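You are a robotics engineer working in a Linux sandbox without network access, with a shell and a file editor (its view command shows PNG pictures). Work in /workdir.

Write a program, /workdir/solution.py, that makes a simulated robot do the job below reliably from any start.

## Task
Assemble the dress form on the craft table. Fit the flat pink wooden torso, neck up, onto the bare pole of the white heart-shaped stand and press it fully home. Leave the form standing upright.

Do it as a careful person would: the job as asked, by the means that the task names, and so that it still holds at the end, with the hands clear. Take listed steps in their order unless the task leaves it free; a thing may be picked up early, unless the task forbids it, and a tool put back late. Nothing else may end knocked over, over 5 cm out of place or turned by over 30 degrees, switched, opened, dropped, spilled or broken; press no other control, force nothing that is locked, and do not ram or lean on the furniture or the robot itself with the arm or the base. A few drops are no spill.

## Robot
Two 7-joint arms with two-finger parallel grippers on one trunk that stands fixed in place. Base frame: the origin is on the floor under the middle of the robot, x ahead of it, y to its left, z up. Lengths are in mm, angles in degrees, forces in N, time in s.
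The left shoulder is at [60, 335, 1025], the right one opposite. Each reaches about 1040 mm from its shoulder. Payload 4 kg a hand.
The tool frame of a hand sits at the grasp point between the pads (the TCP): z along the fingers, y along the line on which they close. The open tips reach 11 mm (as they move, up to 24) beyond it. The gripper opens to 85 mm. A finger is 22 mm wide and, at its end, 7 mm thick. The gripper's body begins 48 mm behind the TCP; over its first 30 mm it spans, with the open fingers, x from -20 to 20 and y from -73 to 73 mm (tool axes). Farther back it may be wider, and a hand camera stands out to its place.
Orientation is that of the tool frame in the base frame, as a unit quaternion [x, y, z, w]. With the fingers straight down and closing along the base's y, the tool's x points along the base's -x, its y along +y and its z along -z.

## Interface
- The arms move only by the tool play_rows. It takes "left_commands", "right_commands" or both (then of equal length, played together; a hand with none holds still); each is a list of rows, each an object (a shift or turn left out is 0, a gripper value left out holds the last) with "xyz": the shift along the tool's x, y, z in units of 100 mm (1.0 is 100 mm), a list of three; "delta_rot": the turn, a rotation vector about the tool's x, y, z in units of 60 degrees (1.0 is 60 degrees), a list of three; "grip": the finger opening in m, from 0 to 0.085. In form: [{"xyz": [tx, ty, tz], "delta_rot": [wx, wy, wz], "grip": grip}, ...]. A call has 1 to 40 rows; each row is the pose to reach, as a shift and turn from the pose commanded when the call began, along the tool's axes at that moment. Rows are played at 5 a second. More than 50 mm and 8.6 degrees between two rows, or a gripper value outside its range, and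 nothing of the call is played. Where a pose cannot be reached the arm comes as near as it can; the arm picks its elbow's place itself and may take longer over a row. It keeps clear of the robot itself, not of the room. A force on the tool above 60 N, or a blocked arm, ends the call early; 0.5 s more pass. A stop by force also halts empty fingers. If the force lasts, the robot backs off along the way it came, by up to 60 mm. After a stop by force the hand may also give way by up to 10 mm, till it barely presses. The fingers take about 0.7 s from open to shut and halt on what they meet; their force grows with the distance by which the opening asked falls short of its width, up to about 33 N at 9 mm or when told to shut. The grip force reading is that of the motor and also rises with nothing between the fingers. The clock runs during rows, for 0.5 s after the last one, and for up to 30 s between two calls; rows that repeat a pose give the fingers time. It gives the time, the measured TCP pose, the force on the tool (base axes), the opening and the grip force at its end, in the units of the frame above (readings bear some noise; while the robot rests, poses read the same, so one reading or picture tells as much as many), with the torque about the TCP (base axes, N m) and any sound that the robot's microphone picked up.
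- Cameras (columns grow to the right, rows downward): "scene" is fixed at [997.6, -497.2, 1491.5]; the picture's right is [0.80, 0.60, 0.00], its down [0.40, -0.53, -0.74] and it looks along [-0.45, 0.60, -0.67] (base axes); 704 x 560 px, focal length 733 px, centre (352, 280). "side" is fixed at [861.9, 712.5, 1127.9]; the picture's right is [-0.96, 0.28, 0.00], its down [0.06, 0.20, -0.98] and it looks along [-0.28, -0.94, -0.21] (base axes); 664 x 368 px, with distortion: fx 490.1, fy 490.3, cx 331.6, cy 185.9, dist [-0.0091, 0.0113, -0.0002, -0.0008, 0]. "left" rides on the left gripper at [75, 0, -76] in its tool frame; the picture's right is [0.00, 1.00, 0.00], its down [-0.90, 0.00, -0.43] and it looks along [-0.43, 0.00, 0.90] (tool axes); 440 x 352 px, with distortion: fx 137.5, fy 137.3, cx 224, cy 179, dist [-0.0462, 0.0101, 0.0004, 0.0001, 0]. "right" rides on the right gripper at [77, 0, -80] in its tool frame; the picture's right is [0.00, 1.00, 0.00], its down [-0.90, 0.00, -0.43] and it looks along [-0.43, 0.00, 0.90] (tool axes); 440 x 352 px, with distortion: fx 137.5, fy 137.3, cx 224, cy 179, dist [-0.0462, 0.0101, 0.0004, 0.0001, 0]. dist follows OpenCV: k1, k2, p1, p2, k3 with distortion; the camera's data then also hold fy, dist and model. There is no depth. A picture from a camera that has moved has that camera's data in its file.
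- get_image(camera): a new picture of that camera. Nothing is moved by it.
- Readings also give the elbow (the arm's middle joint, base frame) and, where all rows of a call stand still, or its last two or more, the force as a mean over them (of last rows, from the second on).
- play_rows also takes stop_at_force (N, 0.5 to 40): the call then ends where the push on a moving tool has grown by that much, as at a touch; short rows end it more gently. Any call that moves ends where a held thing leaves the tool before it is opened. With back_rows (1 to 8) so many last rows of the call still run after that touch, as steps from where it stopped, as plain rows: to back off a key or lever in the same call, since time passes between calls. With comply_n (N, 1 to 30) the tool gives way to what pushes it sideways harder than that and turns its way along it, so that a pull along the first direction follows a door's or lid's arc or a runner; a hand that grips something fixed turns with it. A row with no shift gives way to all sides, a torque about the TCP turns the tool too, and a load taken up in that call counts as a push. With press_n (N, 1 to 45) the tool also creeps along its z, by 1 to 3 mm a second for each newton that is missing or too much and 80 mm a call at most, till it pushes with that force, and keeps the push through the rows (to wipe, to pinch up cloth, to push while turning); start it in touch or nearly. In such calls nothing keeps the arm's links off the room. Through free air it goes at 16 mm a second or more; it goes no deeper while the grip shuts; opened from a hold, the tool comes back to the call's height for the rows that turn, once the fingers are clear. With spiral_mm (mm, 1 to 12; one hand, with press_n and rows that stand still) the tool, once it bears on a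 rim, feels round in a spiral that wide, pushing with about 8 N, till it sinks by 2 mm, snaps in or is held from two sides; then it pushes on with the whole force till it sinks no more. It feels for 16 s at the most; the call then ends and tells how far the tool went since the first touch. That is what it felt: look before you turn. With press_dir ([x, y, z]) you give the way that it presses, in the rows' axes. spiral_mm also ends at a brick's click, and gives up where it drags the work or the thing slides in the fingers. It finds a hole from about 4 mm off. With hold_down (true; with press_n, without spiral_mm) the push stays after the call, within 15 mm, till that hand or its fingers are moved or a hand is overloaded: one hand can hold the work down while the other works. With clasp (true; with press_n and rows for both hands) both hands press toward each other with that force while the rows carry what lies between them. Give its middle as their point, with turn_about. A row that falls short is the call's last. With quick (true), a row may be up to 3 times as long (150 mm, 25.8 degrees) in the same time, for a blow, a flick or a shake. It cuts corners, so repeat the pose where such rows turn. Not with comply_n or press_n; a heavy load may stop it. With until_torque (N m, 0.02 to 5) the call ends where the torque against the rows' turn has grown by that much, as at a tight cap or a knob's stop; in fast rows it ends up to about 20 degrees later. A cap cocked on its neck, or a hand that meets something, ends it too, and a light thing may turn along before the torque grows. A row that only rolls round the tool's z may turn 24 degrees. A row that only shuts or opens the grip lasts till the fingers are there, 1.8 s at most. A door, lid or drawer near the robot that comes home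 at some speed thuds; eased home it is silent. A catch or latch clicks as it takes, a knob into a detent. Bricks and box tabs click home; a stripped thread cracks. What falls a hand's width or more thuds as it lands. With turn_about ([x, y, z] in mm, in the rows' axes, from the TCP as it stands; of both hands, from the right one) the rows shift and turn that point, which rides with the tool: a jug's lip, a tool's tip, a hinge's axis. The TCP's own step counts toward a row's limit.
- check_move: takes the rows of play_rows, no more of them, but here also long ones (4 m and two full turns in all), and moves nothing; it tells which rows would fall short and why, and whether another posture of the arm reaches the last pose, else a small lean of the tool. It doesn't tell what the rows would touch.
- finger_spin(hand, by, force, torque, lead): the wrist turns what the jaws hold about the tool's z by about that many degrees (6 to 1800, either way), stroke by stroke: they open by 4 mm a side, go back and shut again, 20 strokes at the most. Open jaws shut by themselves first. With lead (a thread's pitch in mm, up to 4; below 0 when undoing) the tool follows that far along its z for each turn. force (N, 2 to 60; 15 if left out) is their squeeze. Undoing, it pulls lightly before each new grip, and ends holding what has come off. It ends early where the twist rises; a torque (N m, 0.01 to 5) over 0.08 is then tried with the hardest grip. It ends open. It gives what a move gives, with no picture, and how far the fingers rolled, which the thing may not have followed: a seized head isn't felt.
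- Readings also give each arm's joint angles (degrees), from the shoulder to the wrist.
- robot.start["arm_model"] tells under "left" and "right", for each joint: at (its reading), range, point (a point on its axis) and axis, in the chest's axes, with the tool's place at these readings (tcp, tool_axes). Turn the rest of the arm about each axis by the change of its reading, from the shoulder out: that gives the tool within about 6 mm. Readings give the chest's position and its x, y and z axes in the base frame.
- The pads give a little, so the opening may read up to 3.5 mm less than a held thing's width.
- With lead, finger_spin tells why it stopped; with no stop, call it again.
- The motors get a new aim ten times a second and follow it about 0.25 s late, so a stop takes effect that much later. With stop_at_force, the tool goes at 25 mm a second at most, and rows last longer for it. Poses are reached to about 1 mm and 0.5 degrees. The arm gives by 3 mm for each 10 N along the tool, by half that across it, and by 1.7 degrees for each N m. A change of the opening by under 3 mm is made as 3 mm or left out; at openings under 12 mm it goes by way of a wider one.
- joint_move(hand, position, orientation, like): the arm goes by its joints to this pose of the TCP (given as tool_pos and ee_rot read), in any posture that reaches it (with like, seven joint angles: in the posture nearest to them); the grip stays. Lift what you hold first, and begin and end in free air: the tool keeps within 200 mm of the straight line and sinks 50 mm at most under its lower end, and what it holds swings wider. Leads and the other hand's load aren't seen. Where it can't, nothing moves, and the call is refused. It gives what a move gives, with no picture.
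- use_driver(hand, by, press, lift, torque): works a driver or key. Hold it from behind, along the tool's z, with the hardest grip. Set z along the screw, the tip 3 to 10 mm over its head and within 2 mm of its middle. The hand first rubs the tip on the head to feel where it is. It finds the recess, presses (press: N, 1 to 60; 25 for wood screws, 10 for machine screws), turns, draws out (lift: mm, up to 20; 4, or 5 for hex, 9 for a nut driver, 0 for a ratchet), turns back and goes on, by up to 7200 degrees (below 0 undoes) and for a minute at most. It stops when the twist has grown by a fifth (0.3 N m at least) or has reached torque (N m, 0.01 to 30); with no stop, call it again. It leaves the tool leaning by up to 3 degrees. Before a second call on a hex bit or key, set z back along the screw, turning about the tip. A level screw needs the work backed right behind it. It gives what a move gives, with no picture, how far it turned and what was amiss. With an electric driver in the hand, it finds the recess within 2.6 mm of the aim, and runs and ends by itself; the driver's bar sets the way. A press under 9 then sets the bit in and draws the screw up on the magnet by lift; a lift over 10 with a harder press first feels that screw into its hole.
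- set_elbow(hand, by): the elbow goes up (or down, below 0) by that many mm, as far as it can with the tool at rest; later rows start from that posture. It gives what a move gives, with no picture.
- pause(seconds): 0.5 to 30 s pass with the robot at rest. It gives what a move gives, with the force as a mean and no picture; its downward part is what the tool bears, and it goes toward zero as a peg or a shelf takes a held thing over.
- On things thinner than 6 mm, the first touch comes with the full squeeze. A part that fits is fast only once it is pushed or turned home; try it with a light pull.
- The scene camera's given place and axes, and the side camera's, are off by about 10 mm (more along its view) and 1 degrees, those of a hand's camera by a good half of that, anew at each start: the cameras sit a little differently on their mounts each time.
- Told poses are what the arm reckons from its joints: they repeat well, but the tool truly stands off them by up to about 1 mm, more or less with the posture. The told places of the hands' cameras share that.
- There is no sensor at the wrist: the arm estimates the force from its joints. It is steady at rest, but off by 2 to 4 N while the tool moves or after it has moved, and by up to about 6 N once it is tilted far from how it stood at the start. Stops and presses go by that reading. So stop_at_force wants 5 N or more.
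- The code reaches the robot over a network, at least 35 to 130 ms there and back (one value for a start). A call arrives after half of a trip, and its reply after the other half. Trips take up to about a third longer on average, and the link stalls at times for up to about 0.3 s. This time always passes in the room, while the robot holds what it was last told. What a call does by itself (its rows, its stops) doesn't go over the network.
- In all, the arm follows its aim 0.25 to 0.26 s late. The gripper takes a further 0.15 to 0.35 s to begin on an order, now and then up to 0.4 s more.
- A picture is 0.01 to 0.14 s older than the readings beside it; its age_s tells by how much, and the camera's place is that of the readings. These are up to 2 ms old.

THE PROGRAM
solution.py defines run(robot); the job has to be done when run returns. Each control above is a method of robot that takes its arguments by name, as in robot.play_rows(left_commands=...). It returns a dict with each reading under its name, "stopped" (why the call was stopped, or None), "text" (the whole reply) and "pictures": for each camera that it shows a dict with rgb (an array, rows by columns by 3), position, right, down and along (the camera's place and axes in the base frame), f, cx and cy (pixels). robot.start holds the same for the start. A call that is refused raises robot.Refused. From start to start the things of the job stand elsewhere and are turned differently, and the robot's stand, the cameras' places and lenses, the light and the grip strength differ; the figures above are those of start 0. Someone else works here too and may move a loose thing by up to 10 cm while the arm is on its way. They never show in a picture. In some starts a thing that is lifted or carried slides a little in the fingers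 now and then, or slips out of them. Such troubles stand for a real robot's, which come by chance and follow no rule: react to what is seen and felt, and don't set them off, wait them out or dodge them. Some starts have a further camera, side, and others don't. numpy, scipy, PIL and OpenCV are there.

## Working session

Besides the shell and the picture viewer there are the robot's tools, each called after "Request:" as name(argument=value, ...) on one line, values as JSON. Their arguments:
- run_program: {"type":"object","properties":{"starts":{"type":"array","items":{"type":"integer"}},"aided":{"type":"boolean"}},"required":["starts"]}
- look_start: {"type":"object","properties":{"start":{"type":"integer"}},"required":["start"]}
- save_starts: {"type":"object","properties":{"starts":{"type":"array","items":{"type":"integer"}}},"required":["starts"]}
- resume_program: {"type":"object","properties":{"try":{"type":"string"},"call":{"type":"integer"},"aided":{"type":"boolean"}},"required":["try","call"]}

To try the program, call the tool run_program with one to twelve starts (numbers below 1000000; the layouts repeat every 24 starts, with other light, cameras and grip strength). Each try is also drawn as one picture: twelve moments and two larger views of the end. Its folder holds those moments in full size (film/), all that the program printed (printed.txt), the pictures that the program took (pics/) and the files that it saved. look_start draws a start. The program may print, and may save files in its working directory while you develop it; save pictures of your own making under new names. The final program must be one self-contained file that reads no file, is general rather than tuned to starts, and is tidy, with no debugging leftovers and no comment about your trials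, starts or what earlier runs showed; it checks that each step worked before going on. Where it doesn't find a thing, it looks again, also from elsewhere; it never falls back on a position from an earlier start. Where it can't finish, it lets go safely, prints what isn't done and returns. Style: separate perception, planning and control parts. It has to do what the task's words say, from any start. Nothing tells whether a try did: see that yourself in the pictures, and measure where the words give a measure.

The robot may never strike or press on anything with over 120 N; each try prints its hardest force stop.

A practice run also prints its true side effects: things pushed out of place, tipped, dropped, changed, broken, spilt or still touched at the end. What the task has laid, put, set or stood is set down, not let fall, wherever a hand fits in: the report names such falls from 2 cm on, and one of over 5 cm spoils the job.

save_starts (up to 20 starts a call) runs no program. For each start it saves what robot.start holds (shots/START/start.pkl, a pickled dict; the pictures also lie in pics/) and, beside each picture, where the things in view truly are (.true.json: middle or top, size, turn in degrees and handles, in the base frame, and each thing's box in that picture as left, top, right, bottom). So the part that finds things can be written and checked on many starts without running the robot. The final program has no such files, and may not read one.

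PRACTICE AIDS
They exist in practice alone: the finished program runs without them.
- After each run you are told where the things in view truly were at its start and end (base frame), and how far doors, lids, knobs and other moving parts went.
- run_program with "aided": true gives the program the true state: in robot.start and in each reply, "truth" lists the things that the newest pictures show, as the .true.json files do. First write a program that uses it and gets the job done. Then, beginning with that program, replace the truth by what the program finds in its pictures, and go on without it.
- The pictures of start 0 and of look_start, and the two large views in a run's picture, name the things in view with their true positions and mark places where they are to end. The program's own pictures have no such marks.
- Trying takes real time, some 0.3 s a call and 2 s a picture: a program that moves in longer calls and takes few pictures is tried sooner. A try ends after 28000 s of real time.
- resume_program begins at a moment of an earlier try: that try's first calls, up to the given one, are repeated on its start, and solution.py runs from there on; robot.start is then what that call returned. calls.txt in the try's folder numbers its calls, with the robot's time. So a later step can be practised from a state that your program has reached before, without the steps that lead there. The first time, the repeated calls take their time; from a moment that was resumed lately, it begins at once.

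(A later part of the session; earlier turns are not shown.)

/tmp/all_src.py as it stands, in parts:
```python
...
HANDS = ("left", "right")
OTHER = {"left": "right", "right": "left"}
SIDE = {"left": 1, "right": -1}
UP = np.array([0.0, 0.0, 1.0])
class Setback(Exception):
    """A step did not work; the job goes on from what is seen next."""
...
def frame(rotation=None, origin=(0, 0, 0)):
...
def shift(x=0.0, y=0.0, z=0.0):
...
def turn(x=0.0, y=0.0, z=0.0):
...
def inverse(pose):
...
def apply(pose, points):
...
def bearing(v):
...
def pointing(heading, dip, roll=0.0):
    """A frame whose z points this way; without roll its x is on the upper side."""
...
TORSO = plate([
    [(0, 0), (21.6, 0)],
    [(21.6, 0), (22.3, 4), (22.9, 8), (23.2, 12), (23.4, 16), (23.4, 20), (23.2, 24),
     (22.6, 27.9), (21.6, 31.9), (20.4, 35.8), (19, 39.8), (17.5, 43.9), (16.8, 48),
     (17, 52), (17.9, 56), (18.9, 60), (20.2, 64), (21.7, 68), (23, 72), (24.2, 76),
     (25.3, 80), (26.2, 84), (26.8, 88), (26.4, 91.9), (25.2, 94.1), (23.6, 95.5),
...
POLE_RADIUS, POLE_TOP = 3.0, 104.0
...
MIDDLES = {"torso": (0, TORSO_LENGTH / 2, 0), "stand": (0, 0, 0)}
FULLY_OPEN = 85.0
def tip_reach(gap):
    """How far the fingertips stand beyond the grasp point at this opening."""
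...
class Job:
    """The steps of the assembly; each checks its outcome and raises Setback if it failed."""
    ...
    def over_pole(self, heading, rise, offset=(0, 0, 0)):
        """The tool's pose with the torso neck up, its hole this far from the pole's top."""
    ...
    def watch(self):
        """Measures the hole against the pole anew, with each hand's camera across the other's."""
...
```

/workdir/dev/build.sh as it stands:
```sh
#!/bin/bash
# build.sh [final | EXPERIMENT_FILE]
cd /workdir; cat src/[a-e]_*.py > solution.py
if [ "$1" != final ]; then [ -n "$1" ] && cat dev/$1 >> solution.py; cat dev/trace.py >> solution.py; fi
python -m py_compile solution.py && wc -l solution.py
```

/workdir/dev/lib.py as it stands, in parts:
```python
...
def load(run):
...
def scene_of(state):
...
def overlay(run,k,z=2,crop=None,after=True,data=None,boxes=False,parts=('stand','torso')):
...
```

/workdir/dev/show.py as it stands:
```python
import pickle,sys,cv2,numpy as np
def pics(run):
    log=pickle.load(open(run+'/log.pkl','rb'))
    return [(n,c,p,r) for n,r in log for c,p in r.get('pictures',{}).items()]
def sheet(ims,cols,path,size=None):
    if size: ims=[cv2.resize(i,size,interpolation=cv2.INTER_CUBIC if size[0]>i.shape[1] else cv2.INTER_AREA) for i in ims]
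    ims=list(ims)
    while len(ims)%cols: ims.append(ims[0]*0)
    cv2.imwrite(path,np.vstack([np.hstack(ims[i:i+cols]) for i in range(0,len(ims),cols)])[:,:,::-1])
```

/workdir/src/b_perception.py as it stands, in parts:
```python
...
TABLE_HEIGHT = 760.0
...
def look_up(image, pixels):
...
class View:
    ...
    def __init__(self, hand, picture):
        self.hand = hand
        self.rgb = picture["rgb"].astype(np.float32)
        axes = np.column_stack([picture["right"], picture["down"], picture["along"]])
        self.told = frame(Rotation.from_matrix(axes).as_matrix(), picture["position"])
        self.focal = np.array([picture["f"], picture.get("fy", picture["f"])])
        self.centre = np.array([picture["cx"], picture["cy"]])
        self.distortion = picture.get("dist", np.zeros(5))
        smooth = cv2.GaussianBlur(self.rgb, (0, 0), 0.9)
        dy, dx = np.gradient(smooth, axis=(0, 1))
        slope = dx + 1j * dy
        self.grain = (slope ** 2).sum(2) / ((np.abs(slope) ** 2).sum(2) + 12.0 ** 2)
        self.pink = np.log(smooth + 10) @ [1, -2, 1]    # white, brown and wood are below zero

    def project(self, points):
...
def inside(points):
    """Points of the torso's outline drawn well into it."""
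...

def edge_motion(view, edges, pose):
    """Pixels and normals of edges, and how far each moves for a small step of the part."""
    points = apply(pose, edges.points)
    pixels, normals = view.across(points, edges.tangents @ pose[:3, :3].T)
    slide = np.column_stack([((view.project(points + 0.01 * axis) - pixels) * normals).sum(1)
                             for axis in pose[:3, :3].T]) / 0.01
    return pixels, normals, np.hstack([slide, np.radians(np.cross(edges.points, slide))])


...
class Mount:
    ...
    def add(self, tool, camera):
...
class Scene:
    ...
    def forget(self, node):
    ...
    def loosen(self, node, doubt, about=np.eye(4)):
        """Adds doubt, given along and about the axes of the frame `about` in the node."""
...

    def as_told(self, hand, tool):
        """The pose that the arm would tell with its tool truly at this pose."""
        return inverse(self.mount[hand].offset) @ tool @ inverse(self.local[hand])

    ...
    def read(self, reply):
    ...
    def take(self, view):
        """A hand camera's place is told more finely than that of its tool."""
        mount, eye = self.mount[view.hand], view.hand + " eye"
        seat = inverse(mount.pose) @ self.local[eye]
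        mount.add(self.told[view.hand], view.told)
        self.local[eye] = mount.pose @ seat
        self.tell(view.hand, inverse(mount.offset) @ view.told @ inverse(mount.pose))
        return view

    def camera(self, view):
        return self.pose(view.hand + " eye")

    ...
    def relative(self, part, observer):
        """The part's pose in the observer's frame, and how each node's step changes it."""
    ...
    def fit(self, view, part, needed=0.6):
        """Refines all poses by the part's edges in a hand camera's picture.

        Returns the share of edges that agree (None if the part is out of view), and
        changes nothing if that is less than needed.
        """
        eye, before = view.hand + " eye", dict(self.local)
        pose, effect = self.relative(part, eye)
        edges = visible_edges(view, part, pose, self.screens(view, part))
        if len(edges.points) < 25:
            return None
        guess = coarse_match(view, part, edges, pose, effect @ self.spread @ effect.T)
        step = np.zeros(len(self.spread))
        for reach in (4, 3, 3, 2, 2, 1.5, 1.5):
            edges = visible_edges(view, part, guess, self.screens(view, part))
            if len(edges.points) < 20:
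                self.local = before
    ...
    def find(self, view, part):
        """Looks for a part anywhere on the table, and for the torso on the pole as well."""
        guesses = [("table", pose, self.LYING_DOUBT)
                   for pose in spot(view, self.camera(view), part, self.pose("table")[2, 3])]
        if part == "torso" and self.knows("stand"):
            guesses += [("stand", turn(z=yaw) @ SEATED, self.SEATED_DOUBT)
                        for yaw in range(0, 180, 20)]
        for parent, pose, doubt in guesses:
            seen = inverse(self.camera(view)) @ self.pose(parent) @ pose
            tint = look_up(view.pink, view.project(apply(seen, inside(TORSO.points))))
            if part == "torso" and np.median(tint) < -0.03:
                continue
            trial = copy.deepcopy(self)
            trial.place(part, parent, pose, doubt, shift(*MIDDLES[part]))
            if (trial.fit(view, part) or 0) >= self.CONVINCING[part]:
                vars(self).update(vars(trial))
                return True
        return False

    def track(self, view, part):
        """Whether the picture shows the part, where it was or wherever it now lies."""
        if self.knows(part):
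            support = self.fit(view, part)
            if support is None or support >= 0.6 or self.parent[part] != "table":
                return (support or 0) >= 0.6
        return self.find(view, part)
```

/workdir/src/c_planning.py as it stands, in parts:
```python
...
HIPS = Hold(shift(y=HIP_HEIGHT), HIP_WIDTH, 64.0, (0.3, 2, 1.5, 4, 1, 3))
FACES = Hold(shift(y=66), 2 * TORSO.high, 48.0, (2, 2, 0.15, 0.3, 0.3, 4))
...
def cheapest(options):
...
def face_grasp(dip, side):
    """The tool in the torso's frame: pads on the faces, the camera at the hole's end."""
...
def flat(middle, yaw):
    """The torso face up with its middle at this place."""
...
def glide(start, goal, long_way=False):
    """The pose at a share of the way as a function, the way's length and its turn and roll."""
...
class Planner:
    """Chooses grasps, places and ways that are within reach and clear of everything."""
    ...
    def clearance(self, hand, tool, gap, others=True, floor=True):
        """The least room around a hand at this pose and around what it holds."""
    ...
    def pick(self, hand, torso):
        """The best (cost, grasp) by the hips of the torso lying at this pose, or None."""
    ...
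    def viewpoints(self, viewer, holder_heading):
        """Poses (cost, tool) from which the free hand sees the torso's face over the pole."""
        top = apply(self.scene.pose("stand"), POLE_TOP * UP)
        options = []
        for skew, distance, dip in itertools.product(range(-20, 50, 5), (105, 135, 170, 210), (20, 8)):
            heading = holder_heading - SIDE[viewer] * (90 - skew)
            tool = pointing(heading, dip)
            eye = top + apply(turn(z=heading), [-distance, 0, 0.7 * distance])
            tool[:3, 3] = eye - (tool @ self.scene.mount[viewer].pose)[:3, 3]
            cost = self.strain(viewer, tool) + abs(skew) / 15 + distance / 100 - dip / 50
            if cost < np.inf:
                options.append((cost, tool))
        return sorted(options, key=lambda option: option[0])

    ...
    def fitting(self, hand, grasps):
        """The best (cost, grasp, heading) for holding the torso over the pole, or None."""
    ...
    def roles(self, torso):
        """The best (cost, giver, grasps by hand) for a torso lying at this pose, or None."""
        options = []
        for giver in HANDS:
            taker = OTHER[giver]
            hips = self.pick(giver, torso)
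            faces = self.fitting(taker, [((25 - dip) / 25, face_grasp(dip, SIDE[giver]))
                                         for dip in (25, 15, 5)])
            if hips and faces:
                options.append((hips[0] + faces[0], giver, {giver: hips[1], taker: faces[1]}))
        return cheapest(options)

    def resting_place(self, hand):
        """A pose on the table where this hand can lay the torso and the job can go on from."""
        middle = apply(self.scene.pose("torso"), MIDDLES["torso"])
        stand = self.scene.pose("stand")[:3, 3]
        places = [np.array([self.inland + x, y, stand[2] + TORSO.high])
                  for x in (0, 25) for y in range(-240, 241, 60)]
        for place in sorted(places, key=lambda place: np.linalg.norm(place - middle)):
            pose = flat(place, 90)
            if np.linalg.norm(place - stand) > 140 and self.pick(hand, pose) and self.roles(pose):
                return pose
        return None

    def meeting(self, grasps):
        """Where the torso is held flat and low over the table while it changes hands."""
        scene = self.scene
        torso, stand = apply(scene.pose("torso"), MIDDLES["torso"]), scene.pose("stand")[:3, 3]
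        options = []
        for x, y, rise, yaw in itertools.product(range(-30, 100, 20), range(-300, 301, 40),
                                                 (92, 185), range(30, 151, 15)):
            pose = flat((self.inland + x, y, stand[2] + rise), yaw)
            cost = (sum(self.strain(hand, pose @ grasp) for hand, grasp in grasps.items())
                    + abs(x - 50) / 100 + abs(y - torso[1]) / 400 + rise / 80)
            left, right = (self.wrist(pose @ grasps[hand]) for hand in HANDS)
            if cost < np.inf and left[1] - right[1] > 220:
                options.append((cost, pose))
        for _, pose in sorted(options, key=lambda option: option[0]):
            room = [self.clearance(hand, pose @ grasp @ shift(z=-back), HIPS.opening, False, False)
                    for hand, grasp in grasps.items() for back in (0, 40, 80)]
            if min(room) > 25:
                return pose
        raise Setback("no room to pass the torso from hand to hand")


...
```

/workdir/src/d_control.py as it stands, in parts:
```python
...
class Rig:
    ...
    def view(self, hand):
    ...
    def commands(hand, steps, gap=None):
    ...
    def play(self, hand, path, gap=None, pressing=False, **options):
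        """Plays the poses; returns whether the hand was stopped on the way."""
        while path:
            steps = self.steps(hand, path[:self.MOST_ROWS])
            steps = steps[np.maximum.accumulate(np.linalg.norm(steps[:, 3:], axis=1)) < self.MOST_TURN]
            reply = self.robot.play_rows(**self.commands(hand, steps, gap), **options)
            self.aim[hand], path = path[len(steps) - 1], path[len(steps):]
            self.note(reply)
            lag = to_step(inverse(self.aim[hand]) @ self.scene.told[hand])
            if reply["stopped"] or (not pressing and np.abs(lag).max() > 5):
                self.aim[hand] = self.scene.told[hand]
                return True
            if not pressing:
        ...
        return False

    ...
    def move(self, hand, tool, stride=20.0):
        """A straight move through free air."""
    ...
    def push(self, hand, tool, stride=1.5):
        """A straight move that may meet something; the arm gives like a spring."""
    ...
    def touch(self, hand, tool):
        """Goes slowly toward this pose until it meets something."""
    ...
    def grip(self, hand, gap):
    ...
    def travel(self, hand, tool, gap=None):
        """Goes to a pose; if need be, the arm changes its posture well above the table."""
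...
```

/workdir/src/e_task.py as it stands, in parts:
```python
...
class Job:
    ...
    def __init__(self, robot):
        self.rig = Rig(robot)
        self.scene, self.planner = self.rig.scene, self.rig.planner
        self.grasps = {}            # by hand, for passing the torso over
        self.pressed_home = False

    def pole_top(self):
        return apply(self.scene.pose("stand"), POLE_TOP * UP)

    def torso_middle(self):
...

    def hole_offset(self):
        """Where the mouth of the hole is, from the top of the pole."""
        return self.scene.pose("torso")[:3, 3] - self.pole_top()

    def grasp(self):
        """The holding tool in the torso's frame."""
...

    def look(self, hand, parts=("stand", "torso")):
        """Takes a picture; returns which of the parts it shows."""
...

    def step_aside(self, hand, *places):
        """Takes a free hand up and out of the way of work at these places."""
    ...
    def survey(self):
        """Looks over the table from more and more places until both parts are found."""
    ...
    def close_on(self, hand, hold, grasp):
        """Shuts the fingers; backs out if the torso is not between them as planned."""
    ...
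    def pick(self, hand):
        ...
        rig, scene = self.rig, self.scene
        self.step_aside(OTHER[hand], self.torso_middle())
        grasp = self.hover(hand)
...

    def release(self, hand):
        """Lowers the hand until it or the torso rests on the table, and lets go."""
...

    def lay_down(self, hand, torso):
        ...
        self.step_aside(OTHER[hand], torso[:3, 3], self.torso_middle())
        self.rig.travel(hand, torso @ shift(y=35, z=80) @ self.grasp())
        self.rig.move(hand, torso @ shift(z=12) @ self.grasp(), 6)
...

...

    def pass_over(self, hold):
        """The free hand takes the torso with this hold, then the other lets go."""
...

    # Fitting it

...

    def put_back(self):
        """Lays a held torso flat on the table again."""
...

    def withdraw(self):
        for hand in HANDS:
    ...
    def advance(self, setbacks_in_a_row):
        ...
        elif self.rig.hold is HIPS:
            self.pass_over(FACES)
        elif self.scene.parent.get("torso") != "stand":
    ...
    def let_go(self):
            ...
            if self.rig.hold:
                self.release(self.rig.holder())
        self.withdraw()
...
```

```bash
cd /workdir; for s in 18 6 2; do echo == $s; sed -n '/EXPERIMENT/,$p' runs/023_start$s/trace.txt | grep -E "fit .* (torso|stand)|spot" | cut -c1-150 | sed -n 5,32p; done
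```

```text
== 18
      fit 18 #49 left stand 0.95 [762.72 -74.63 759.9 ] yaw 69.0 moved [ 0.24 -0.03 -0.01  0.    0.   -0.08] table table 759.8
      spot left torso [(1026.0, -64.0, -0.11), (992.0, -100.0, -0.14), (994.0, -262.0, 0.16), (1028.0, -134.0, -0.11), (1028.0, -296.0, 0.17)]
      fit 19 #49 left torso 0.49 [ 994.   -261.66  765.82] yaw 0.0 moved [0. 0. 0. 0. 0. 0.] table table 759.8
      fit 20 #49 left torso 0.33 [1028.33 -295.76  765.82] yaw -84.0 moved [0. 0. 0. 0. 0. 0.] table table 759.8
      fit 21 #52 right stand 0.94 [762.88 -74.65 759.88] yaw 68.9 moved [ 0.03 -0.15 -0.02 -0.01  0.01 -0.1 ] table table 759.8
      spot right torso [(1028.0, -138.0, -0.22), (990.0, -108.0, -0.28), (1032.0, -316.0, 0.15), (994.0, -278.0, 0.15), (1028.0, -72.0, -0.18)]
      fit 22 #52 right torso 0.37 [1032.33 -316.24  765.79] yaw -96.0 moved [0. 0. 0. 0. 0. 0.] table table 759.8
      fit 23 #52 right torso 0.67 [1007.19 -277.16  765.87] yaw -0.2 moved [12.95  0.5   0.08  0.    0.   -0.25] table table 759.9
      fit 24 #55 left stand 0.86 [762.62 -74.64 759.91] yaw 68.9 moved [-0.08  0.24  0.03 -0.01 -0.01  0.03] table table 759.8
      spot left torso [(1028.0, -66.0, -0.13), (1002.0, -264.0, 0.16), (1028.0, -134.0, -0.1), (1006.0, -98.0, -0.1), (758.0, -52.0, -0.02)]
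      fit 25 #55 left torso 0.58 [1002.   -263.66  765.82] yaw 0.0 moved [0. 0. 0. 0. 0. 0.] table table 759.8
      fit 26 #55 left torso 0.48 [758.24 -52.33 765.82] yaw -174.0 moved [0. 0. 0. 0. 0. 0.] table table 759.8
      fit 27 #58 right stand 0.92 [762.87 -74.59 759.89] yaw 68.9 moved [ 0.14 -0.21 -0.02 -0.    0.01 -0.06] table table 759.8
      spot right torso [(1028.0, -138.0, -0.23), (1030.0, -72.0, -0.22), (994.0, -106.0, -0.25), (1000.0, -276.0, 0.15), (1030.0, -318.0, 0.13)]
      fit 28 #58 right torso 0.40 [1000.   -275.66  765.79] yaw 0.0 moved [0. 0. 0. 0. 0. 0.] table table 759.8
      fit 29 #58 right torso 0.48 [1030.33 -318.24  765.79] yaw -96.0 moved [0. 0. 0. 0. 0. 0.] table table 759.8
      fit 30 #61 left stand 0.96 [762.85 -74.44 759.88] yaw 68.8 moved [ 0.13  0.08 -0.01  0.    0.01 -0.  ] table table 759.8
      spot left torso [(1014.0, -62.0, -0.11), (1022.0, -296.0, 0.15), (988.0, -262.0, 0.13), (1016.0, -128.0, -0.09), (754.0, -50.0, -0.07)]
      fit 31 #61 left torso 0.44 [1022.33 -295.76  765.78] yaw -84.0 moved [0. 0. 0. 0. 0. 0.] table table 759.8
      fit 32 #61 left torso 0.54 [ 988.   -261.66  765.78] yaw 0.0 moved [0. 0. 0. 0. 0. 0.] table table 759.8
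      fit 33 #61 left torso 0.14 [762.82 -74.29 908.23] yaw 128.8 moved [0. 0. 0. 0. 0. 0.] stand table 759.8
      fit 34 #61 left torso 0.13 [762.82 -74.29 908.23] yaw 148.8 moved [0. 0. 0. 0. 0. 0.] stand table 759.8
      fit 35 #64 right stand 0.92 [762.83 -74.58 759.95] yaw 68.9 moved [-0.14 -0.03  0.07  0.   -0.02  0.01] table table 759.8
      spot right torso [(1024.0, -138.0, -0.2), (1020.0, -72.0, -0.2), (990.0, -106.0, -0.25), (1030.0, -310.0, 0.15), (990.0, -276.0, 0.1)]
      fit 36 #64 right torso 0.52 [1030.33 -309.76  765.84] yaw -84.0 moved [0. 0. 0. 0. 0. 0.] table table 759.8
      fit 37 #64 right torso 0.75 [1002.49 -275.66  765.9 ] yaw 2.0 moved [ 8.75 -1.18  0.07 -0.01 -0.   -3.98] table table 759.9
      fit 38 #67 left stand 0.92 [762.8  -74.5  759.98] yaw 68.9 moved [ 0.02  0.    0.    0.   -0.    0.  ] table table 759.9
      fit 39 #67 left torso 0.42 [1002.48 -275.62  765.9 ] yaw 2.0 moved [0. 0. 0. 0. 0. 0.] table table 759.9
== 6
      fit 18 #49 left stand 0.14 [812.15 -27.35 760.41] yaw 93.9 moved [0. 0. 0. 0. 0. 0.] table table 760.3
      spot left stand [(799.0, -36.0, -0.55), (1010.0, -71.0, -0.16), (887.0, -15.0, -0.38), (993.0, -97.0, -0.14), (998.0, -140.0, -0.47)]
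      fit 19 #49 left stand 0.81 [800.15 -36.26 760.31] yaw 93.9 moved [-0.69 -1.19  0.04  0.02  0.01 -2.12] table table 760.3
      spot left torso [(869.0, -32.0, 0.14), (814.0, -41.0, 0.01), (1026.0, -134.0, -0.17), (1022.0, -66.0, -0.16), (990.0, -102.0, -0.2)]
      fit 20 #49 left torso 0.94 [866.87 -30.44 766.29] yaw -38.1 moved [-5.04 -0.09  0.   -0.02  0.01 -2.08] table table 760.3
      fit 21 #52 right stand 0.86 [800.55 -37.09 760.28] yaw 92.8 moved [-0.66 -0.1  -0.02 -0.01  0.02 -1.11] table table 760.3
      fit 22 #52 right torso 0.84 [865.7  -30.04 766.3 ] yaw -38.4 moved [-1.76 -0.07  0.03 -0.02  0.01 -0.33] table table 760.3
      fit 23 #55 left stand 0.76 [800.61 -37.24 760.26] yaw 92.7 moved [ 0.06  0.01 -0.    0.01  0.   -0.04] table table 760.3
      fit 24 #55 left torso 0.88 [865.83 -30.01 766.3 ] yaw -38.3 moved [ 0.21  0.07  0.02 -0.02  0.01  0.13] table table 760.3
      fit 25 #58 right stand 0.88 [800.61 -37.32 760.24] yaw 92.2 moved [-0.01 -0.01 -0.01 -0.01  0.01 -0.5 ] table table 760.3
      fit 26 #58 right torso 0.81 [865.75 -29.82 766.29] yaw -38.5 moved [-0.17  0.1   0.   -0.02  0.01 -0.16] table table 760.3
      fit 27 #61 left stand 0.74 [800.56 -37.24 760.21] yaw 92.1 moved [ 0.02  0.06 -0.01  0.   -0.   -0.09] table table 760.3
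      fit 28 #61 left torso 0.79 [865.96 -29.82 766.3 ] yaw -38.5 moved [ 0.17  0.11  0.02 -0.02  0.01  0.01] table table 760.3
      fit 29 #64 right stand 0.89 [800.61 -37.29 760.2 ] yaw 91.8 moved [ 0.    0.01 -0.   -0.01  0.01 -0.26] table table 760.3
      fit 30 #64 right torso 0.80 [865.92 -29.71 766.29] yaw -38.5 moved [-0.04  0.09  0.   -0.01  0.01 -0.03] table table 760.2
      fit 31 #67 left stand 0.76 [800.66 -37.21 760.18] yaw 91.9 moved [ 0.04  0.01 -0.01  0.01  0.    0.03] table table 760.2
      fit 32 #67 left torso 0.77 [866.05 -29.75 766.29] yaw -38.5 moved [ 0.13 -0.01  0.02 -0.02  0.01  0.03] table table 760.2
      fit 33 #70 right stand 0.89 [800.7  -37.29 760.16] yaw 91.7 moved [-0.01  0.   -0.   -0.    0.   -0.16] table table 760.2
      fit 34 #70 right torso 0.81 [866.04 -29.69 766.29] yaw -38.5 moved [-0.02  0.06  0.   -0.01  0.01 -0.02] table table 760.2
== 2
      fit 18 #49 left stand 0.83 [ 823.73 -244.12  760.69] yaw -93.9 moved [0.07 0.   0.1  0.   0.   0.48] table table 760.6
      spot left torso [(908.0, -210.0, 0.12), (1018.0, -62.0, -0.11), (998.0, -120.0, -0.09), (844.0, -211.0, 0.07), (1026.0, -136.0, -0.08)]
      fit 19 #49 left torso 0.73 [ 906.9  -215.72  766.58] yaw -77.5 moved [12.13 -1.68  0.01 -0.02 -0.01  6.46] table table 760.6
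      fit 20 #49 left torso 0.31 [ 844.22 -211.28  766.59] yaw -72.0 moved [0. 0. 0. 0. 0. 0.] table table 760.6
      fit 21 #52 right stand 0.90 [ 823.56 -244.14  760.69] yaw -94.2 moved [ 0.03 -0.18 -0.   -0.   -0.02 -0.21] table table 760.6
      spot right torso [(906.0, -216.0, -0.02), (1022.0, -136.0, -0.16), (992.0, -106.0, -0.24), (1040.0, -519.0, -0.12), (1022.0, -72.0, -0.21)]
      fit 22 #52 right torso 0.90 [ 904.66 -217.24  766.55] yaw -78.2 moved [ 1.13 -1.95 -0.04 -0.01 -0.01 -0.23] table table 760.6
      fit 23 #55 left stand 0.88 [ 823.55 -244.17  760.67] yaw -94.1 moved [-0.   -0.02  0.02 -0.    0.    0.1 ] table table 760.6
      fit 24 #55 left torso 0.73 [ 906.68 -216.98  766.47] yaw -77.9 moved [ 0.46  2.05 -0.06 -0.03  0.    0.3 ] table table 760.5
      fit 25 #58 right stand 0.88 [ 823.58 -244.15  760.62] yaw -94.3 moved [-0.09  0.11 -0.06 -0.01 -0.02 -0.16] table table 760.5
      fit 26 #58 right torso 0.92 [ 907.06 -217.04  766.41] yaw -77.9 moved [ 0.12  0.17 -0.01 -0.   -0.    0.02] table table 760.5
      fit 27 #61 left stand 0.93 [ 823.56 -244.18  760.62] yaw -94.2 moved [ 0.01 -0.04  0.01 -0.   -0.01  0.11] table table 760.5
      fit 28 #61 left torso 0.71 [ 907.26 -216.97  766.35] yaw -77.9 moved [-0.01  0.12 -0.04 -0.01 -0.01  0.01] table table 760.5
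      fit 29 #64 right stand 0.86 [ 823.63 -244.15  760.57] yaw -94.3 moved [-0.04  0.06 -0.03 -0.01 -0.01 -0.09] table table 760.4
      fit 30 #64 right torso 0.92 [ 907.41 -217.    766.31] yaw -77.9 moved [ 0.06  0.06 -0.01 -0.   -0.   -0.02] table table 760.4
      fit 31 #67 left stand 0.88 [ 823.63 -244.16  760.57] yaw -94.1 moved [-0.   -0.    0.01  0.    0.    0.11] table table 760.4
      fit 32 #67 left torso 0.79 [ 907.48 -216.94  766.29] yaw -77.9 moved [-0.02  0.06 -0.01 -0.01 -0.    0.  ] table table 760.4
      fit 33 #70 right stand 0.87 [ 823.68 -244.12  760.54] yaw -94.2 moved [-0.03  0.05 -0.03 -0.01 -0.01 -0.04] table table 760.4
      fit 34 #70 right torso 0.94 [ 907.57 -216.9   766.26] yaw -77.9 moved [-0.01  0.01 -0.01 -0.    0.   -0.02] table table 760.4
```

```bash
cd /workdir/dev; cat > t3.py <<'E'
from lib import *
ims=[overlay('23s18',37,6,('torso',(0,56,0),420,360)),overlay('23s18',23,6,('torso',(0,56,0),420,360)),overlay('23s2',19,6,('torso',(0,56,0),420,360)),overlay('23s6',20,6,('torso',(0,56,0),420,360)),overlay('23s6',22,6,('torso',(0,56,0),420,360)),overlay('23s2',22,6,('torso',(0,56,0),420,360))]
im=np.vstack([np.hstack(ims[:3]),np.hstack(ims[3:])])
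cv2.imwrite('/workdir/pics/fp.png',im[...,::-1])
E
python t3.py
```

```text
(no output)
```

View /workdir/pics/fp.png

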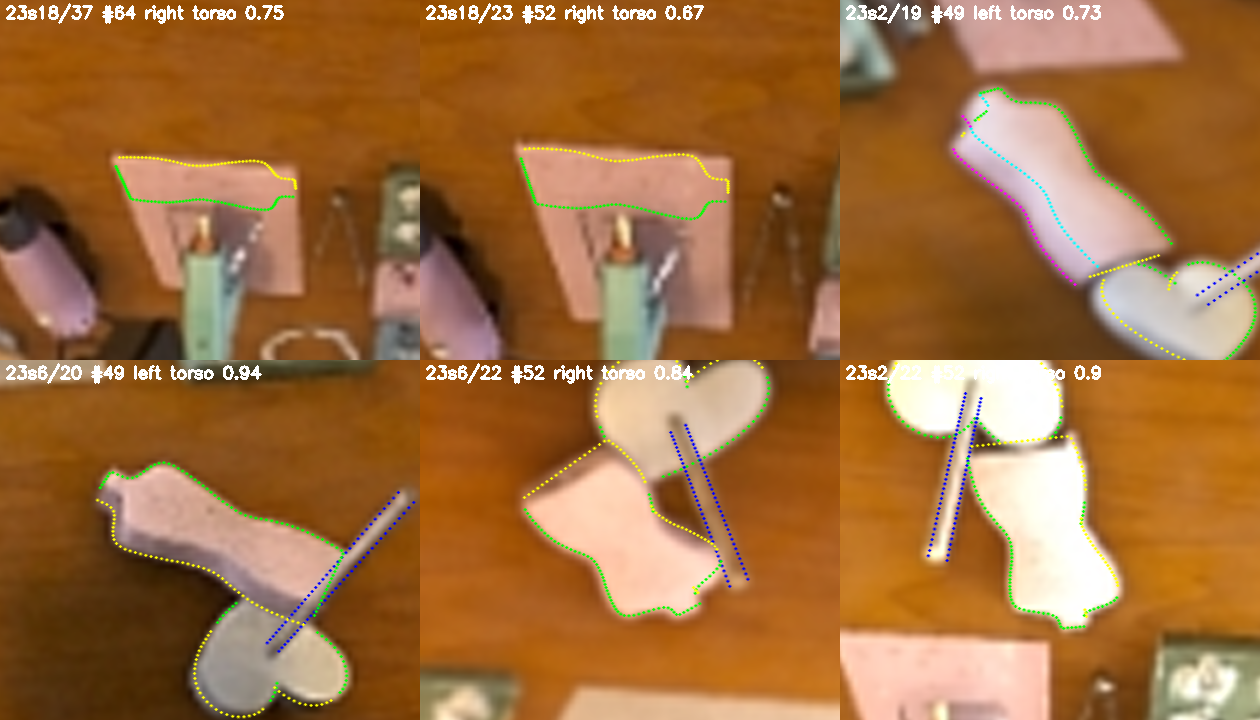

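```bash
cd /workdir; rm -rf src_v2; cp -r src src_v2; python - <<'E'
import re
def sub(path, old, new):
    s=open(path).read(); assert s.count(old)==1,(path,old[:60],s.count(old)); open(path,'w').write(s.replace(old,new))
def between(path, a, b, new):
    s=open(path).read(); i=s.index(a); j=s.index(b,i); open(path,'w').write(s[:i]+new+s[j:])
P='src/b_perception.py'
sub(P,'''def edge_motion(view, edges, pose):''','''def pink_patch(view, pose):
    """Whether the picture is pink within the torso's outline, and not around it."""
    within, around = (look_up(view.pink, view.project(apply(pose, points)))
                      for points in (inside(TORSO.points), TORSO.points + 10 * TORSO.normals))
    return np.median(within) > -0.05 and np.mean(around > 0.04) < 0.25


def edge_motion(view, edges, pose):''')
between(P,'''        for parent, pose, doubt in guesses:''','''    def track(self''','''        for parent, pose, doubt in guesses:
            trial = copy.deepcopy(self)
            trial.place(part, parent, pose, doubt, shift(*MIDDLES[part]))
            if (trial.fit(view, part) or 0) >= self.CONVINCING[part] and (
                    part != "torso" or pink_patch(view, trial.relative(part, view.eye)[0])):
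                vars(self).update(vars(trial))
                return True
        return False

''')
sub(P,'''        self.hand = hand
''','''        self.hand, self.eye = hand, hand + " eye"
''')
sub(P,'''        mount, eye = self.mount[view.hand], view.hand + " eye"
        seat = inverse(mount.pose) @ self.local[eye]
        mount.add(self.told[view.hand], view.told)
        self.local[eye] = mount.pose @ seat
''','''        mount = self.mount[view.hand]
        seat = inverse(mount.pose) @ self.local[view.eye]
        mount.add(self.told[view.hand], view.told)
        self.local[view.eye] = mount.pose @ seat
''')
sub(P,'''        return self.pose(view.hand + " eye")''','''        return self.pose(view.eye)''')
sub(P,'''        eye, before = view.hand + " eye", dict(self.local)
        pose, effect = self.relative(part, eye)''','''        before = dict(self.local)
        pose, effect = self.relative(part, view.eye)''')
sub(P,'''            pose, effect = self.relative(part, eye)
            guess''','''            pose, effect = self.relative(part, view.eye)
            guess''')
sub(P,'''    def as_told(self''','''    def middle(self, part):
        return apply(self.pose(part), MIDDLES[part])

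    def pole_top(self):
        return apply(self.pose("stand"), POLE_TOP * UP)

    def grasp(self):
        """The holding tool in the torso's frame."""
        return inverse(self.local["torso"])

    def as_told(self''')

P='src/c_planning.py'
between(P,'''    def resting_place(self, hand):''','''    def meeting(self''','''    def free_places(self):
        """Places on the table for the torso's middle, away from the stand."""
        stand = self.scene.middle("stand")
        places = [np.array([self.inland + 10, y, stand[2] + TORSO.high])
                  for y in range(-300, 301, 60)]
        return [place for place in places if np.linalg.norm(place - stand) > 150]

    def laying(self, hand):
        """The best (cost, tool, way) that brings the held torso down on the table, or None.

        Held by its faces it comes down leaning on its edge. The way slants so that
        the neck trails, in case that has sagged.
        """
        now, options = self.scene.pose(hand), []
        for place, yaw, tilt in itertools.product(self.free_places(), range(0, 360, 30),
                                                  (-65, 0, 65)):
            torso = flat(place, yaw)
            tool = torso @ shift(y=35, z=90) @ turn(y=tilt) @ self.scene.grasp()
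            way = torso[:3, :3] @ [0, -40, -100]
            _, length, angle, _ = glide(now, tool)
            cost = self.strain(hand, tool) + self.strain(hand, shift(*way) @ tool)
            if tool[2, 2] < -0.7 and cost < np.inf and min(
                    self.clearance(hand, pose, HIPS.opening, False, False)
                    for pose in (tool, shift(*way) @ tool)) > 25:
                options.append((cost + length / 200 + angle / 90, tool, way))
        return cheapest(options)

    def sliding(self):
        """The best (cost, hand, tool, way) to slide the lying torso nearer, or None.

        The closed fingertips bear on its middle. If no straight way to a place where it
        can be picked up is clear of the stand, it first goes sideways.
        """
        scene = self.scene
        torso, middle = scene.pose("torso"), scene.middle("torso")
        ways = [(0, way) for way in (np.array(self.free_places()) - middle) * [1, 1, 0]
                if self.roles(shift(*way) @ torso)]
        ways += [(3, np.array([0, y, 0])) for y in (-100, 100)]
        outline = apply(torso, TORSO.points) - scene.middle("stand")
        options = []
        for (penalty, way), hand, veer, dip in itertools.product(ways, HANDS, (-30, 0, 30),
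                                                                 (75, 60, 45, 32)):
            stages = np.linspace(0, 1, 8)[:, None] * way
            passing = np.linalg.norm(outline + stages[:, None], axis=2).min(1)
            tool = (shift(*middle + TORSO.high * UP)
                    @ pointing(bearing(middle - self.shoulder[hand]) + veer, dip)
                    @ shift(x=11, z=-tip_reach(0)))
            poses = [tool @ shift(z=-60)] + [shift(*stage) @ tool for stage in stages]
            strain = max(self.strain(hand, pose) for pose in poses)
            if strain < np.inf and passing.min() > min(passing[0], 36) - 6:
                room = min(self.clearance(hand, pose, 0, False, False) for pose in poses)
                if room > 6:
                    cost = penalty + strain + np.linalg.norm(way) / 200 + 10 / room
                    options.append((cost, hand, tool, way))
        return cheapest(options)

''')
s=open(P).read()
s=s.replace('apply(self.scene.pose("stand"), POLE_TOP * UP)','self.scene.pole_top()')
s=s.replace('''        scene = self.scene
        torso, stand = apply(scene.pose("torso"), MIDDLES["torso"]), scene.pose("stand")[:3, 3]
''','''        torso, stand = self.scene.middle("torso"), self.scene.middle("stand")
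''')
open(P,'w').write(s)

P='src/d_control.py'
sub(P,'''            reply = self.robot.play_rows(**self.commands(hand, steps, gap), **options)
''','''            try:
                reply = self.robot.play_rows(**self.commands(hand, steps, gap), **options)
            except self.robot.Refused as refusal:
                raise Setback(f"a move was refused: {refusal}") from refusal
''')

P='src/e_task.py'
between(P,'''    def pole_top(self):''','''    def hole_offset''','')
between(P,'''    def grasp(self):''','''    def look(self''','')
between(P,'''    def release(self, hand):''','''    def pass_over(self''','''    def slide_nearer(self):
        """Slides the lying torso over the table with closed fingertips."""
        rig, scene = self.rig, self.scene
        plan = self.planner.sliding()
        if plan is None:
            raise Setback("the torso is out of reach")
        _, hand, tool, way = plan
        start = scene.middle("torso")
        self.step_aside(OTHER[hand], start, start + way)
        rig.travel(hand, shift(z=130) @ tool @ shift(z=-60), FULLY_OPEN)
        if "torso" not in self.look(hand) or np.linalg.norm(scene.middle("torso") - start) > 10:
            raise Setback("the torso is not where it was")
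        tool = shift(*scene.middle("torso") - start) @ tool
        rig.grip(hand, 0)
        rig.travel(hand, shift(z=25) @ tool)
        rig.touch(hand, shift(z=-8) @ tool)
        rig.push(hand, shift(*way - 1.5 * UP) @ scene.pose(hand), 10)
        rig.move(hand, shift(z=30) @ scene.pose(hand))
        scene.forget("torso")

    def fetch(self):
        """Finds both parts and picks the torso up, or slides it to where that can be done."""
        scene, planner = self.scene, self.planner
        self.survey()
        if scene.parent["torso"] == "stand":
            return
        planner.inland = planner.inland or scene.middle("torso")[0]
        plan = planner.roles(scene.pose("torso"))
        if plan is None:
            return self.slide_nearer()
        _, giver, self.face_grasp = plan
        self.pick(giver)

''')
between(P,'''    def pass_over(self''','''    # Fitting it''','''    def pass_over(self):
        """The free hand takes the torso by its faces, then the other lets go."""
        rig, scene, giver = self.rig, self.scene, self.rig.holder()
        taker, grasp = OTHER[giver], self.face_grasp
        meeting = self.planner.meeting({giver: scene.grasp(), taker: grasp})
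        self.step_aside(taker, meeting[:3, 3], scene.middle("torso"))
        rig.travel(giver, meeting @ scene.grasp())
        scene.loosen("torso", HIPS.doubt, HIPS.place)
        if "torso" not in self.look(giver):
            raise Setback("the torso has turned in the fingers")
        rig.travel(taker, shift(z=60) @ meeting @ grasp @ shift(z=-100), FACES.opening)
        self.look(taker, ["torso"])
        rig.travel(taker, scene.pose("torso") @ grasp @ shift(z=-55))
        rig.move(taker, scene.pose("torso") @ grasp, 12)
        self.close_on(taker, FACES, grasp)
        rig.grip(giver, FULLY_OPEN)
        rig.move(giver, scene.pose(giver) @ shift(z=-70))
        self.look(giver)

''')
between(P,'''    def put_back(self):''','''    def withdraw''','''    def release(self, way):
        """Lowers the holding hand this way until it or the torso is down, and lets go."""
        rig, scene, holder = self.rig, self.scene, self.rig.holder()
        rig.touch(holder, shift(*way) @ scene.pose(holder))
        opening, rig.hold = rig.hold.width + 14, None
        scene.forget("torso")
        rig.grip(holder, opening)
        rig.move(holder, shift(z=10) @ scene.pose(holder) @ shift(z=-80), 8)

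    def put_back(self):
        """Lays the held torso on the table again."""
        rig, scene, holder = self.rig, self.scene, self.rig.holder()
        rig.move(holder, shift(z=25) @ scene.pose(holder), 8)
        plan = self.planner.laying(holder)
        if plan is None:
            raise Setback("no place to lay the torso down")
        _, tool, way = plan
        self.step_aside(OTHER[holder], tool[:3, 3], scene.middle("torso"))
        rig.travel(holder, tool)
        self.release(way)

''')
sub(P,'self.pass_over(FACES)','self.pass_over()')
sub(P,'''                self.release(self.rig.holder())''','''                self.release((TABLE_HEIGHT - self.scene.middle("torso")[2]) * UP)''')
sub(P,'''        self.grasps = {}            # by hand, for passing the torso over''','''        self.face_grasp = None      # how the hand that fits the torso is to take it''')
s=open(P).read()
s=s.replace('self.pole_top()','self.scene.pole_top()').replace('self.torso_middle()','self.scene.middle("torso")').replace('self.grasp()','self.scene.grasp()')
open(P,'w').write(s)
sub('src/c_planning.py','''giver, {giver: hips[1], taker: faces[1]}))''','''giver, faces[1]))''')
sub('src/c_planning.py','''The best (cost, giver, grasps by hand) for a torso lying at this pose, or None.''','''The best (cost, giver, taker's grasp) for a torso lying at this pose, or None.''')
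E
dev/build.sh; cat > dev/t4.py <<'E'
from lib import *
log,fits=load('22s15')
sc=scene_of(fits[3][5]); pl=Planner(log[0][2],sc)
print('fitting coverage')
for y in range(160,-451,-100):
    row=[]
    for x in range(700,1081,40):
        sc.local['stand']=shift(x,y,0)
        row.append(''.join(h[0] if pl.fitting(h,[(0,face_grasp(d,-SIDE[h])) for d in (25,15,5)]) else '.' for h in HANDS))
    print('%5d'%y,'  '.join(row))
print('     ',*range(700,1081,40))
rng=np.random.default_rng(0); res=[]
for i in range(60):
    pl.inland=rng.choice([723,773,823]); sx=rng.uniform(pl.inland,min(955,pl.inland+185)); sy=rng.uniform(-320,60)
    sc.local['stand']=shift(sx,sy,0); a=rng.uniform(0,360)
    while 1:
        T=flat(np.array([sx,sy,sc.pose('stand')[2,3]+6])+apply(turn(z=rng.uniform(0,360)),[rng.uniform(50,130),0,0]),a)
        if np.linalg.norm((apply(T,TORSO.points)-[sx,sy,0])[:,:2],axis=1).min()>22 and pl.inland-30<apply(T,MIDDLES['torso'])[0]<pl.inland+210: break
    sc.local['torso']=inverse(sc.pose('table'))@T; n=0; t=time.time(); m=sc.middle('torso')
    while not pl.roles(sc.pose('torso')) and n<4:
        p=pl.sliding()
        if p is None: n=-1-n; break
        sc.local['torso']=shift(*p[3])@sc.local['torso']; n+=1
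    res.append(n)
    if n<0 or n>1: print(n,pl.inland,np.round([sx,sy]),m,round(a),round(time.time()-t,1))
print(np.unique(res,return_counts=True))
E
cd dev; time python t4.py
```

```text
1471 solution.py
fitting coverage
  160 lr  lr  lr  lr  lr  lr  lr  l.  l.  l.
   60 lr  lr  lr  lr  lr  lr  lr  lr  l.  ..
  -40 lr  lr  lr  lr  lr  lr  lr  lr  lr  ..
 -140 lr  lr  lr  lr  lr  lr  lr  .r  .r  .r
 -240 lr  lr  lr  lr  lr  lr  .r  .r  .r  .r
 -340 lr  lr  lr  lr  .r  .r  .r  .r  .r  ..
 -440 lr  lr  .r  .r  .r  .r  .r  ..  ..  ..
      700 740 780 820 860 900 940 980 1020 1060
4 823 [ 859. -304.] [ 906.24 -417.86  765.18] 6 3.8
3 823 [887.  18.] [827.14  92.6  765.18] 336 2.4
4 723 [ 833. -192.] [ 885.55 -234.96  765.18] 141 3.6
4 823 [ 945. -153.] [ 861.37 -152.6   765.18] 344 3.4
4 823 [954.  41.] [958.71 -49.09 765.18] 166 3.9
4 823 [937.  53.] [1012.93  155.67  765.18] 345 3.7
4 823 [ 858. -115.] [ 906.45 -137.57  765.18] 159 3.0
-1 823 [ 904. -309.] [1014.18 -298.12  765.18] 259 1.0
4 823 [ 897. -222.] [ 949.15 -265.64  765.18] 87 3.5
4 773 [ 868. -286.] [ 886.46 -413.17  765.18] 353 3.7
-1 823 [ 894. -277.] [1004.02 -277.    765.18] 147 0.9
4 823 [879.  52.] [954.48   6.89 765.18] 351 2.8
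-1 723 [ 826. -235.] [ 932.74 -227.31  765.18] 201 0.8
-1 823 [918. -75.] [979.98 -43.36 765.18] 220 0.8
(array([-1,  0,  1,  3,  4]), array([ 4, 19, 27,  1,  9]))
real	1m13.684s
user	1m13.721s
sys	0m0.069s
```

```bash
cd /workdir/dev; cat > t5.py <<'E'
from lib import *
log,fits=load('22s15')
sc=scene_of(fits[3][5]); pl=Planner(log[0][2],sc)
sc.forget('stand')
for x in (783,798,833):
  print(x)
  for y in range(300,-301,-120):
    print('%5d'%y,' '.join(''.join(h[0] if pl.pick(h,flat((x,y,766),yaw)) else '.' for h in HANDS) for yaw in range(0,360,15)))
print('     ',*['%2d'%(a/10) for a in range(0,360,15)])
E
python t5.py
```

```text
783
  300 .. l. l. l. l. l. l. l. l. l. l. l. .. l. l. l. l. l. l. l. l. l. l. l.
  180 .. l. l. l. l. l. l. l. l. l. l. .. .. l. l. l. l. l. l. l. lr lr l. ..
   60 .. l. l. l. l. lr lr lr lr lr .r .. .. l. l. l. l. lr lr lr lr lr .r .r
  -60 .. .. l. l. lr lr lr lr .r .r .r .r .. l. l. lr lr lr lr lr .r .r .r .r
 -180 .. .. .r .r .r .r .r .r .r .r .r .r .. .. .r lr lr .r .r .r .r .r .r .r
 -300 .. .r .r .r .r .r .r .r .r .r .r .r .. .r .r .r .r .r .r .r .r .r .r .r
798
  300 .. l. l. l. l. l. l. l. l. l. l. l. .. l. l. l. l. l. l. l. l. l. l. ..
  180 .. l. l. l. l. l. l. l. l. l. l. .. .. l. l. l. l. l. l. l. l. l. l. ..
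   60 .. l. l. l. l. l. lr lr lr .r .r .. .. l. l. l. l. lr lr lr lr .r .r ..
  -60 .. .. l. l. lr lr lr .r .r .r .r .r .. .. l. l. lr lr lr lr .r .r .r .r
 -180 .. .. .r .r .r .r .r .r .r .r .r .r .. .. .. .r .r .r .r .r .r .r .r .r
 -300 .. .. .r .r .r .r .r .r .r .r .r .r .. .. .r .r .r .r .r .r .r .r .r .r
833
  300 .. .. l. l. l. l. l. l. l. l. l. .. .. .. l. l. l. l. l. l. l. l. l. ..
  180 .. .. l. l. l. l. l. l. l. l. .. .. .. .. l. l. l. l. l. l. l. l. .. ..
   60 .. .. l. l. l. l. l. lr .r .. .. .. .. .. l. l. l. l. lr lr lr .r .. ..
  -60 .. .. .. .. l. lr .r .r .r .r .r .. .. .. .. l. lr lr lr .r .r .r .r ..
 -180 .. .. .. .r .r .r .r .r .r .r .r .. .. .. .. .r .r .r .r .r .r .r .r ..
 -300 .. .. .r .r .r .r .r .r .r .r .r .. .. .. .r .r .r .r .r .r .r .r .r ..
       0  1  3  4  6  7  9 10 12 13 15 16 18 19 21 22 24 25 27 28 30 31 33 34
```

```bash
cd /workdir; cat > dev/ed.py <<'E'
def sub(path, old, new):
    s=open(path).read(); assert s.count(old)==1,(path,old[:60],s.count(old)); open(path,'w').write(s.replace(old,new))
def between(path, a, b, new):
    s=open(path).read(); i=s.index(a); j=s.index(b,i); open(path,'w').write(s[:i]+new+s[j:])
A,B,C,D,T=['/workdir/src/%s.py'%n for n in ('a_geometry','b_perception','c_planning','d_control','e_task')]
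E
cd dev; python - <<'E'
from ed import *
between(C,'    def free_places(self):','    def laying','''    def free_places(self, inset):
        """Places for the torso's middle away from the stand, this far beyond its first one."""
        stand = self.scene.middle("stand")
        places = [np.array([self.inland + inset, y, stand[2] + TORSO.high])
                  for y in range(-300, 301, 60)]
        return [place for place in places if np.linalg.norm(place - stand) > 130]

''')
sub(C,'itertools.product(self.free_places(), range','itertools.product(self.free_places(10), range')
sub(C,'''        ways = [(0, way) for way in (np.array(self.free_places()) - middle) * [1, 1, 0]
                if self.roles(shift(*way) @ torso)]
        ways += [(3, np.array([0, y, 0])) for y in (-100, 100)]
''','''        ways = [(penalty, (place - middle) * [1, 1, 0])
                for penalty, inset in enumerate((10, -20, -45)) for place in self.free_places(inset)
                if self.roles(shift(*place - middle) @ torso)]
        ways += [(9, np.array([-20, y, 0])) for y in (-100, -40, 40, 100)]
''')
E
time python t4.py | tail -12
```

```text
 -140 lr  lr  lr  lr  lr  lr  lr  .r  .r  .r
 -240 lr  lr  lr  lr  lr  lr  .r  .r  .r  .r
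 -340 lr  lr  lr  lr  .r  .r  .r  .r  .r  ..
 -440 lr  lr  .r  .r  .r  .r  .r  ..  ..  ..
      700 740 780 820 860 900 940 980 1020 1060
4 823 [ 859. -304.] [ 906.24 -417.86  765.18] 6 11.1
2 823 [ 858. -115.] [ 906.45 -137.57  765.18] 159 4.7
-1 823 [ 904. -309.] [1014.18 -298.12  765.18] 259 3.0
-1 823 [ 894. -277.] [1004.02 -277.    765.18] 147 2.9
-1 723 [ 826. -235.] [ 932.74 -227.31  765.18] 201 3.4
-1 823 [918. -75.] [979.98 -43.36 765.18] 220 3.2
(array([-1,  0,  1,  2,  4]), array([ 4, 19, 35,  1,  1]))
real	2m26.291s
user	2m26.375s
sys	0m0.045s
```

```bash
cd /workdir/dev; python - <<'E'
from ed import *
sub(C,'''        for (penalty, way), hand, veer, dip in itertools.product(ways, HANDS, (-30, 0, 30),
                                                                 (75, 60, 45, 32)):
''','''        for (penalty, way), hand, veer, dip in itertools.product(
                ways, HANDS, range(-50, 51, 25), (70, 50, 32)):
''')
sub(C,'''(-100, -40, 40, 100)]''','''(-120, 120)]''')
E
time python t4.py | tail -7
cat > x_drop.py <<'E'


# ======================= practice only: let the torso fall near the pole, once
import os
_thread = Job.thread
def _dropping(s, heading):
    if not getattr(s, 'dropped', False):
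        s.dropped = True
        rig, holder = s.rig, s.rig.holder()
        n = int(os.getcwd().split('start')[-1])
        off = {1: (0, 0, 0), 2: (0, 25, 0), 6: (0, 0, -18), 9: (0, 0, 0)}.get(n, (0, 45, 0))
        s.watch()
        print('Setback: EXPERIMENT drop', off)
        rig.move(holder, s.over_pole(heading, 25, apply(turn(z=heading), off)), 6)
        hold, rig.hold = rig.hold, None
        rig.grip(holder, 40)
        rig.hold = hold
        rig.grip(holder, 0)
    return _thread(s, heading)
Job.thread = _dropping
E
./build.sh x_drop.py
```

```text
2 723 [ 833. -192.] [ 885.55 -234.96  765.18] 141 7.2
2 823 [ 858. -115.] [ 906.45 -137.57  765.18] 159 4.6
-1 823 [ 904. -309.] [1014.18 -298.12  765.18] 259 3.0
-1 823 [ 894. -277.] [1004.02 -277.    765.18] 147 3.2
-1 723 [ 826. -235.] [ 932.74 -227.31  765.18] 201 3.7
-1 823 [918. -75.] [979.98 -43.36 765.18] 220 3.5
(array([-1,  0,  1,  2,  4]), array([ 4, 19, 34,  2,  1]))
1492 solution.py
real	2m39.674s
user	2m39.314s
sys	0m0.058s
```

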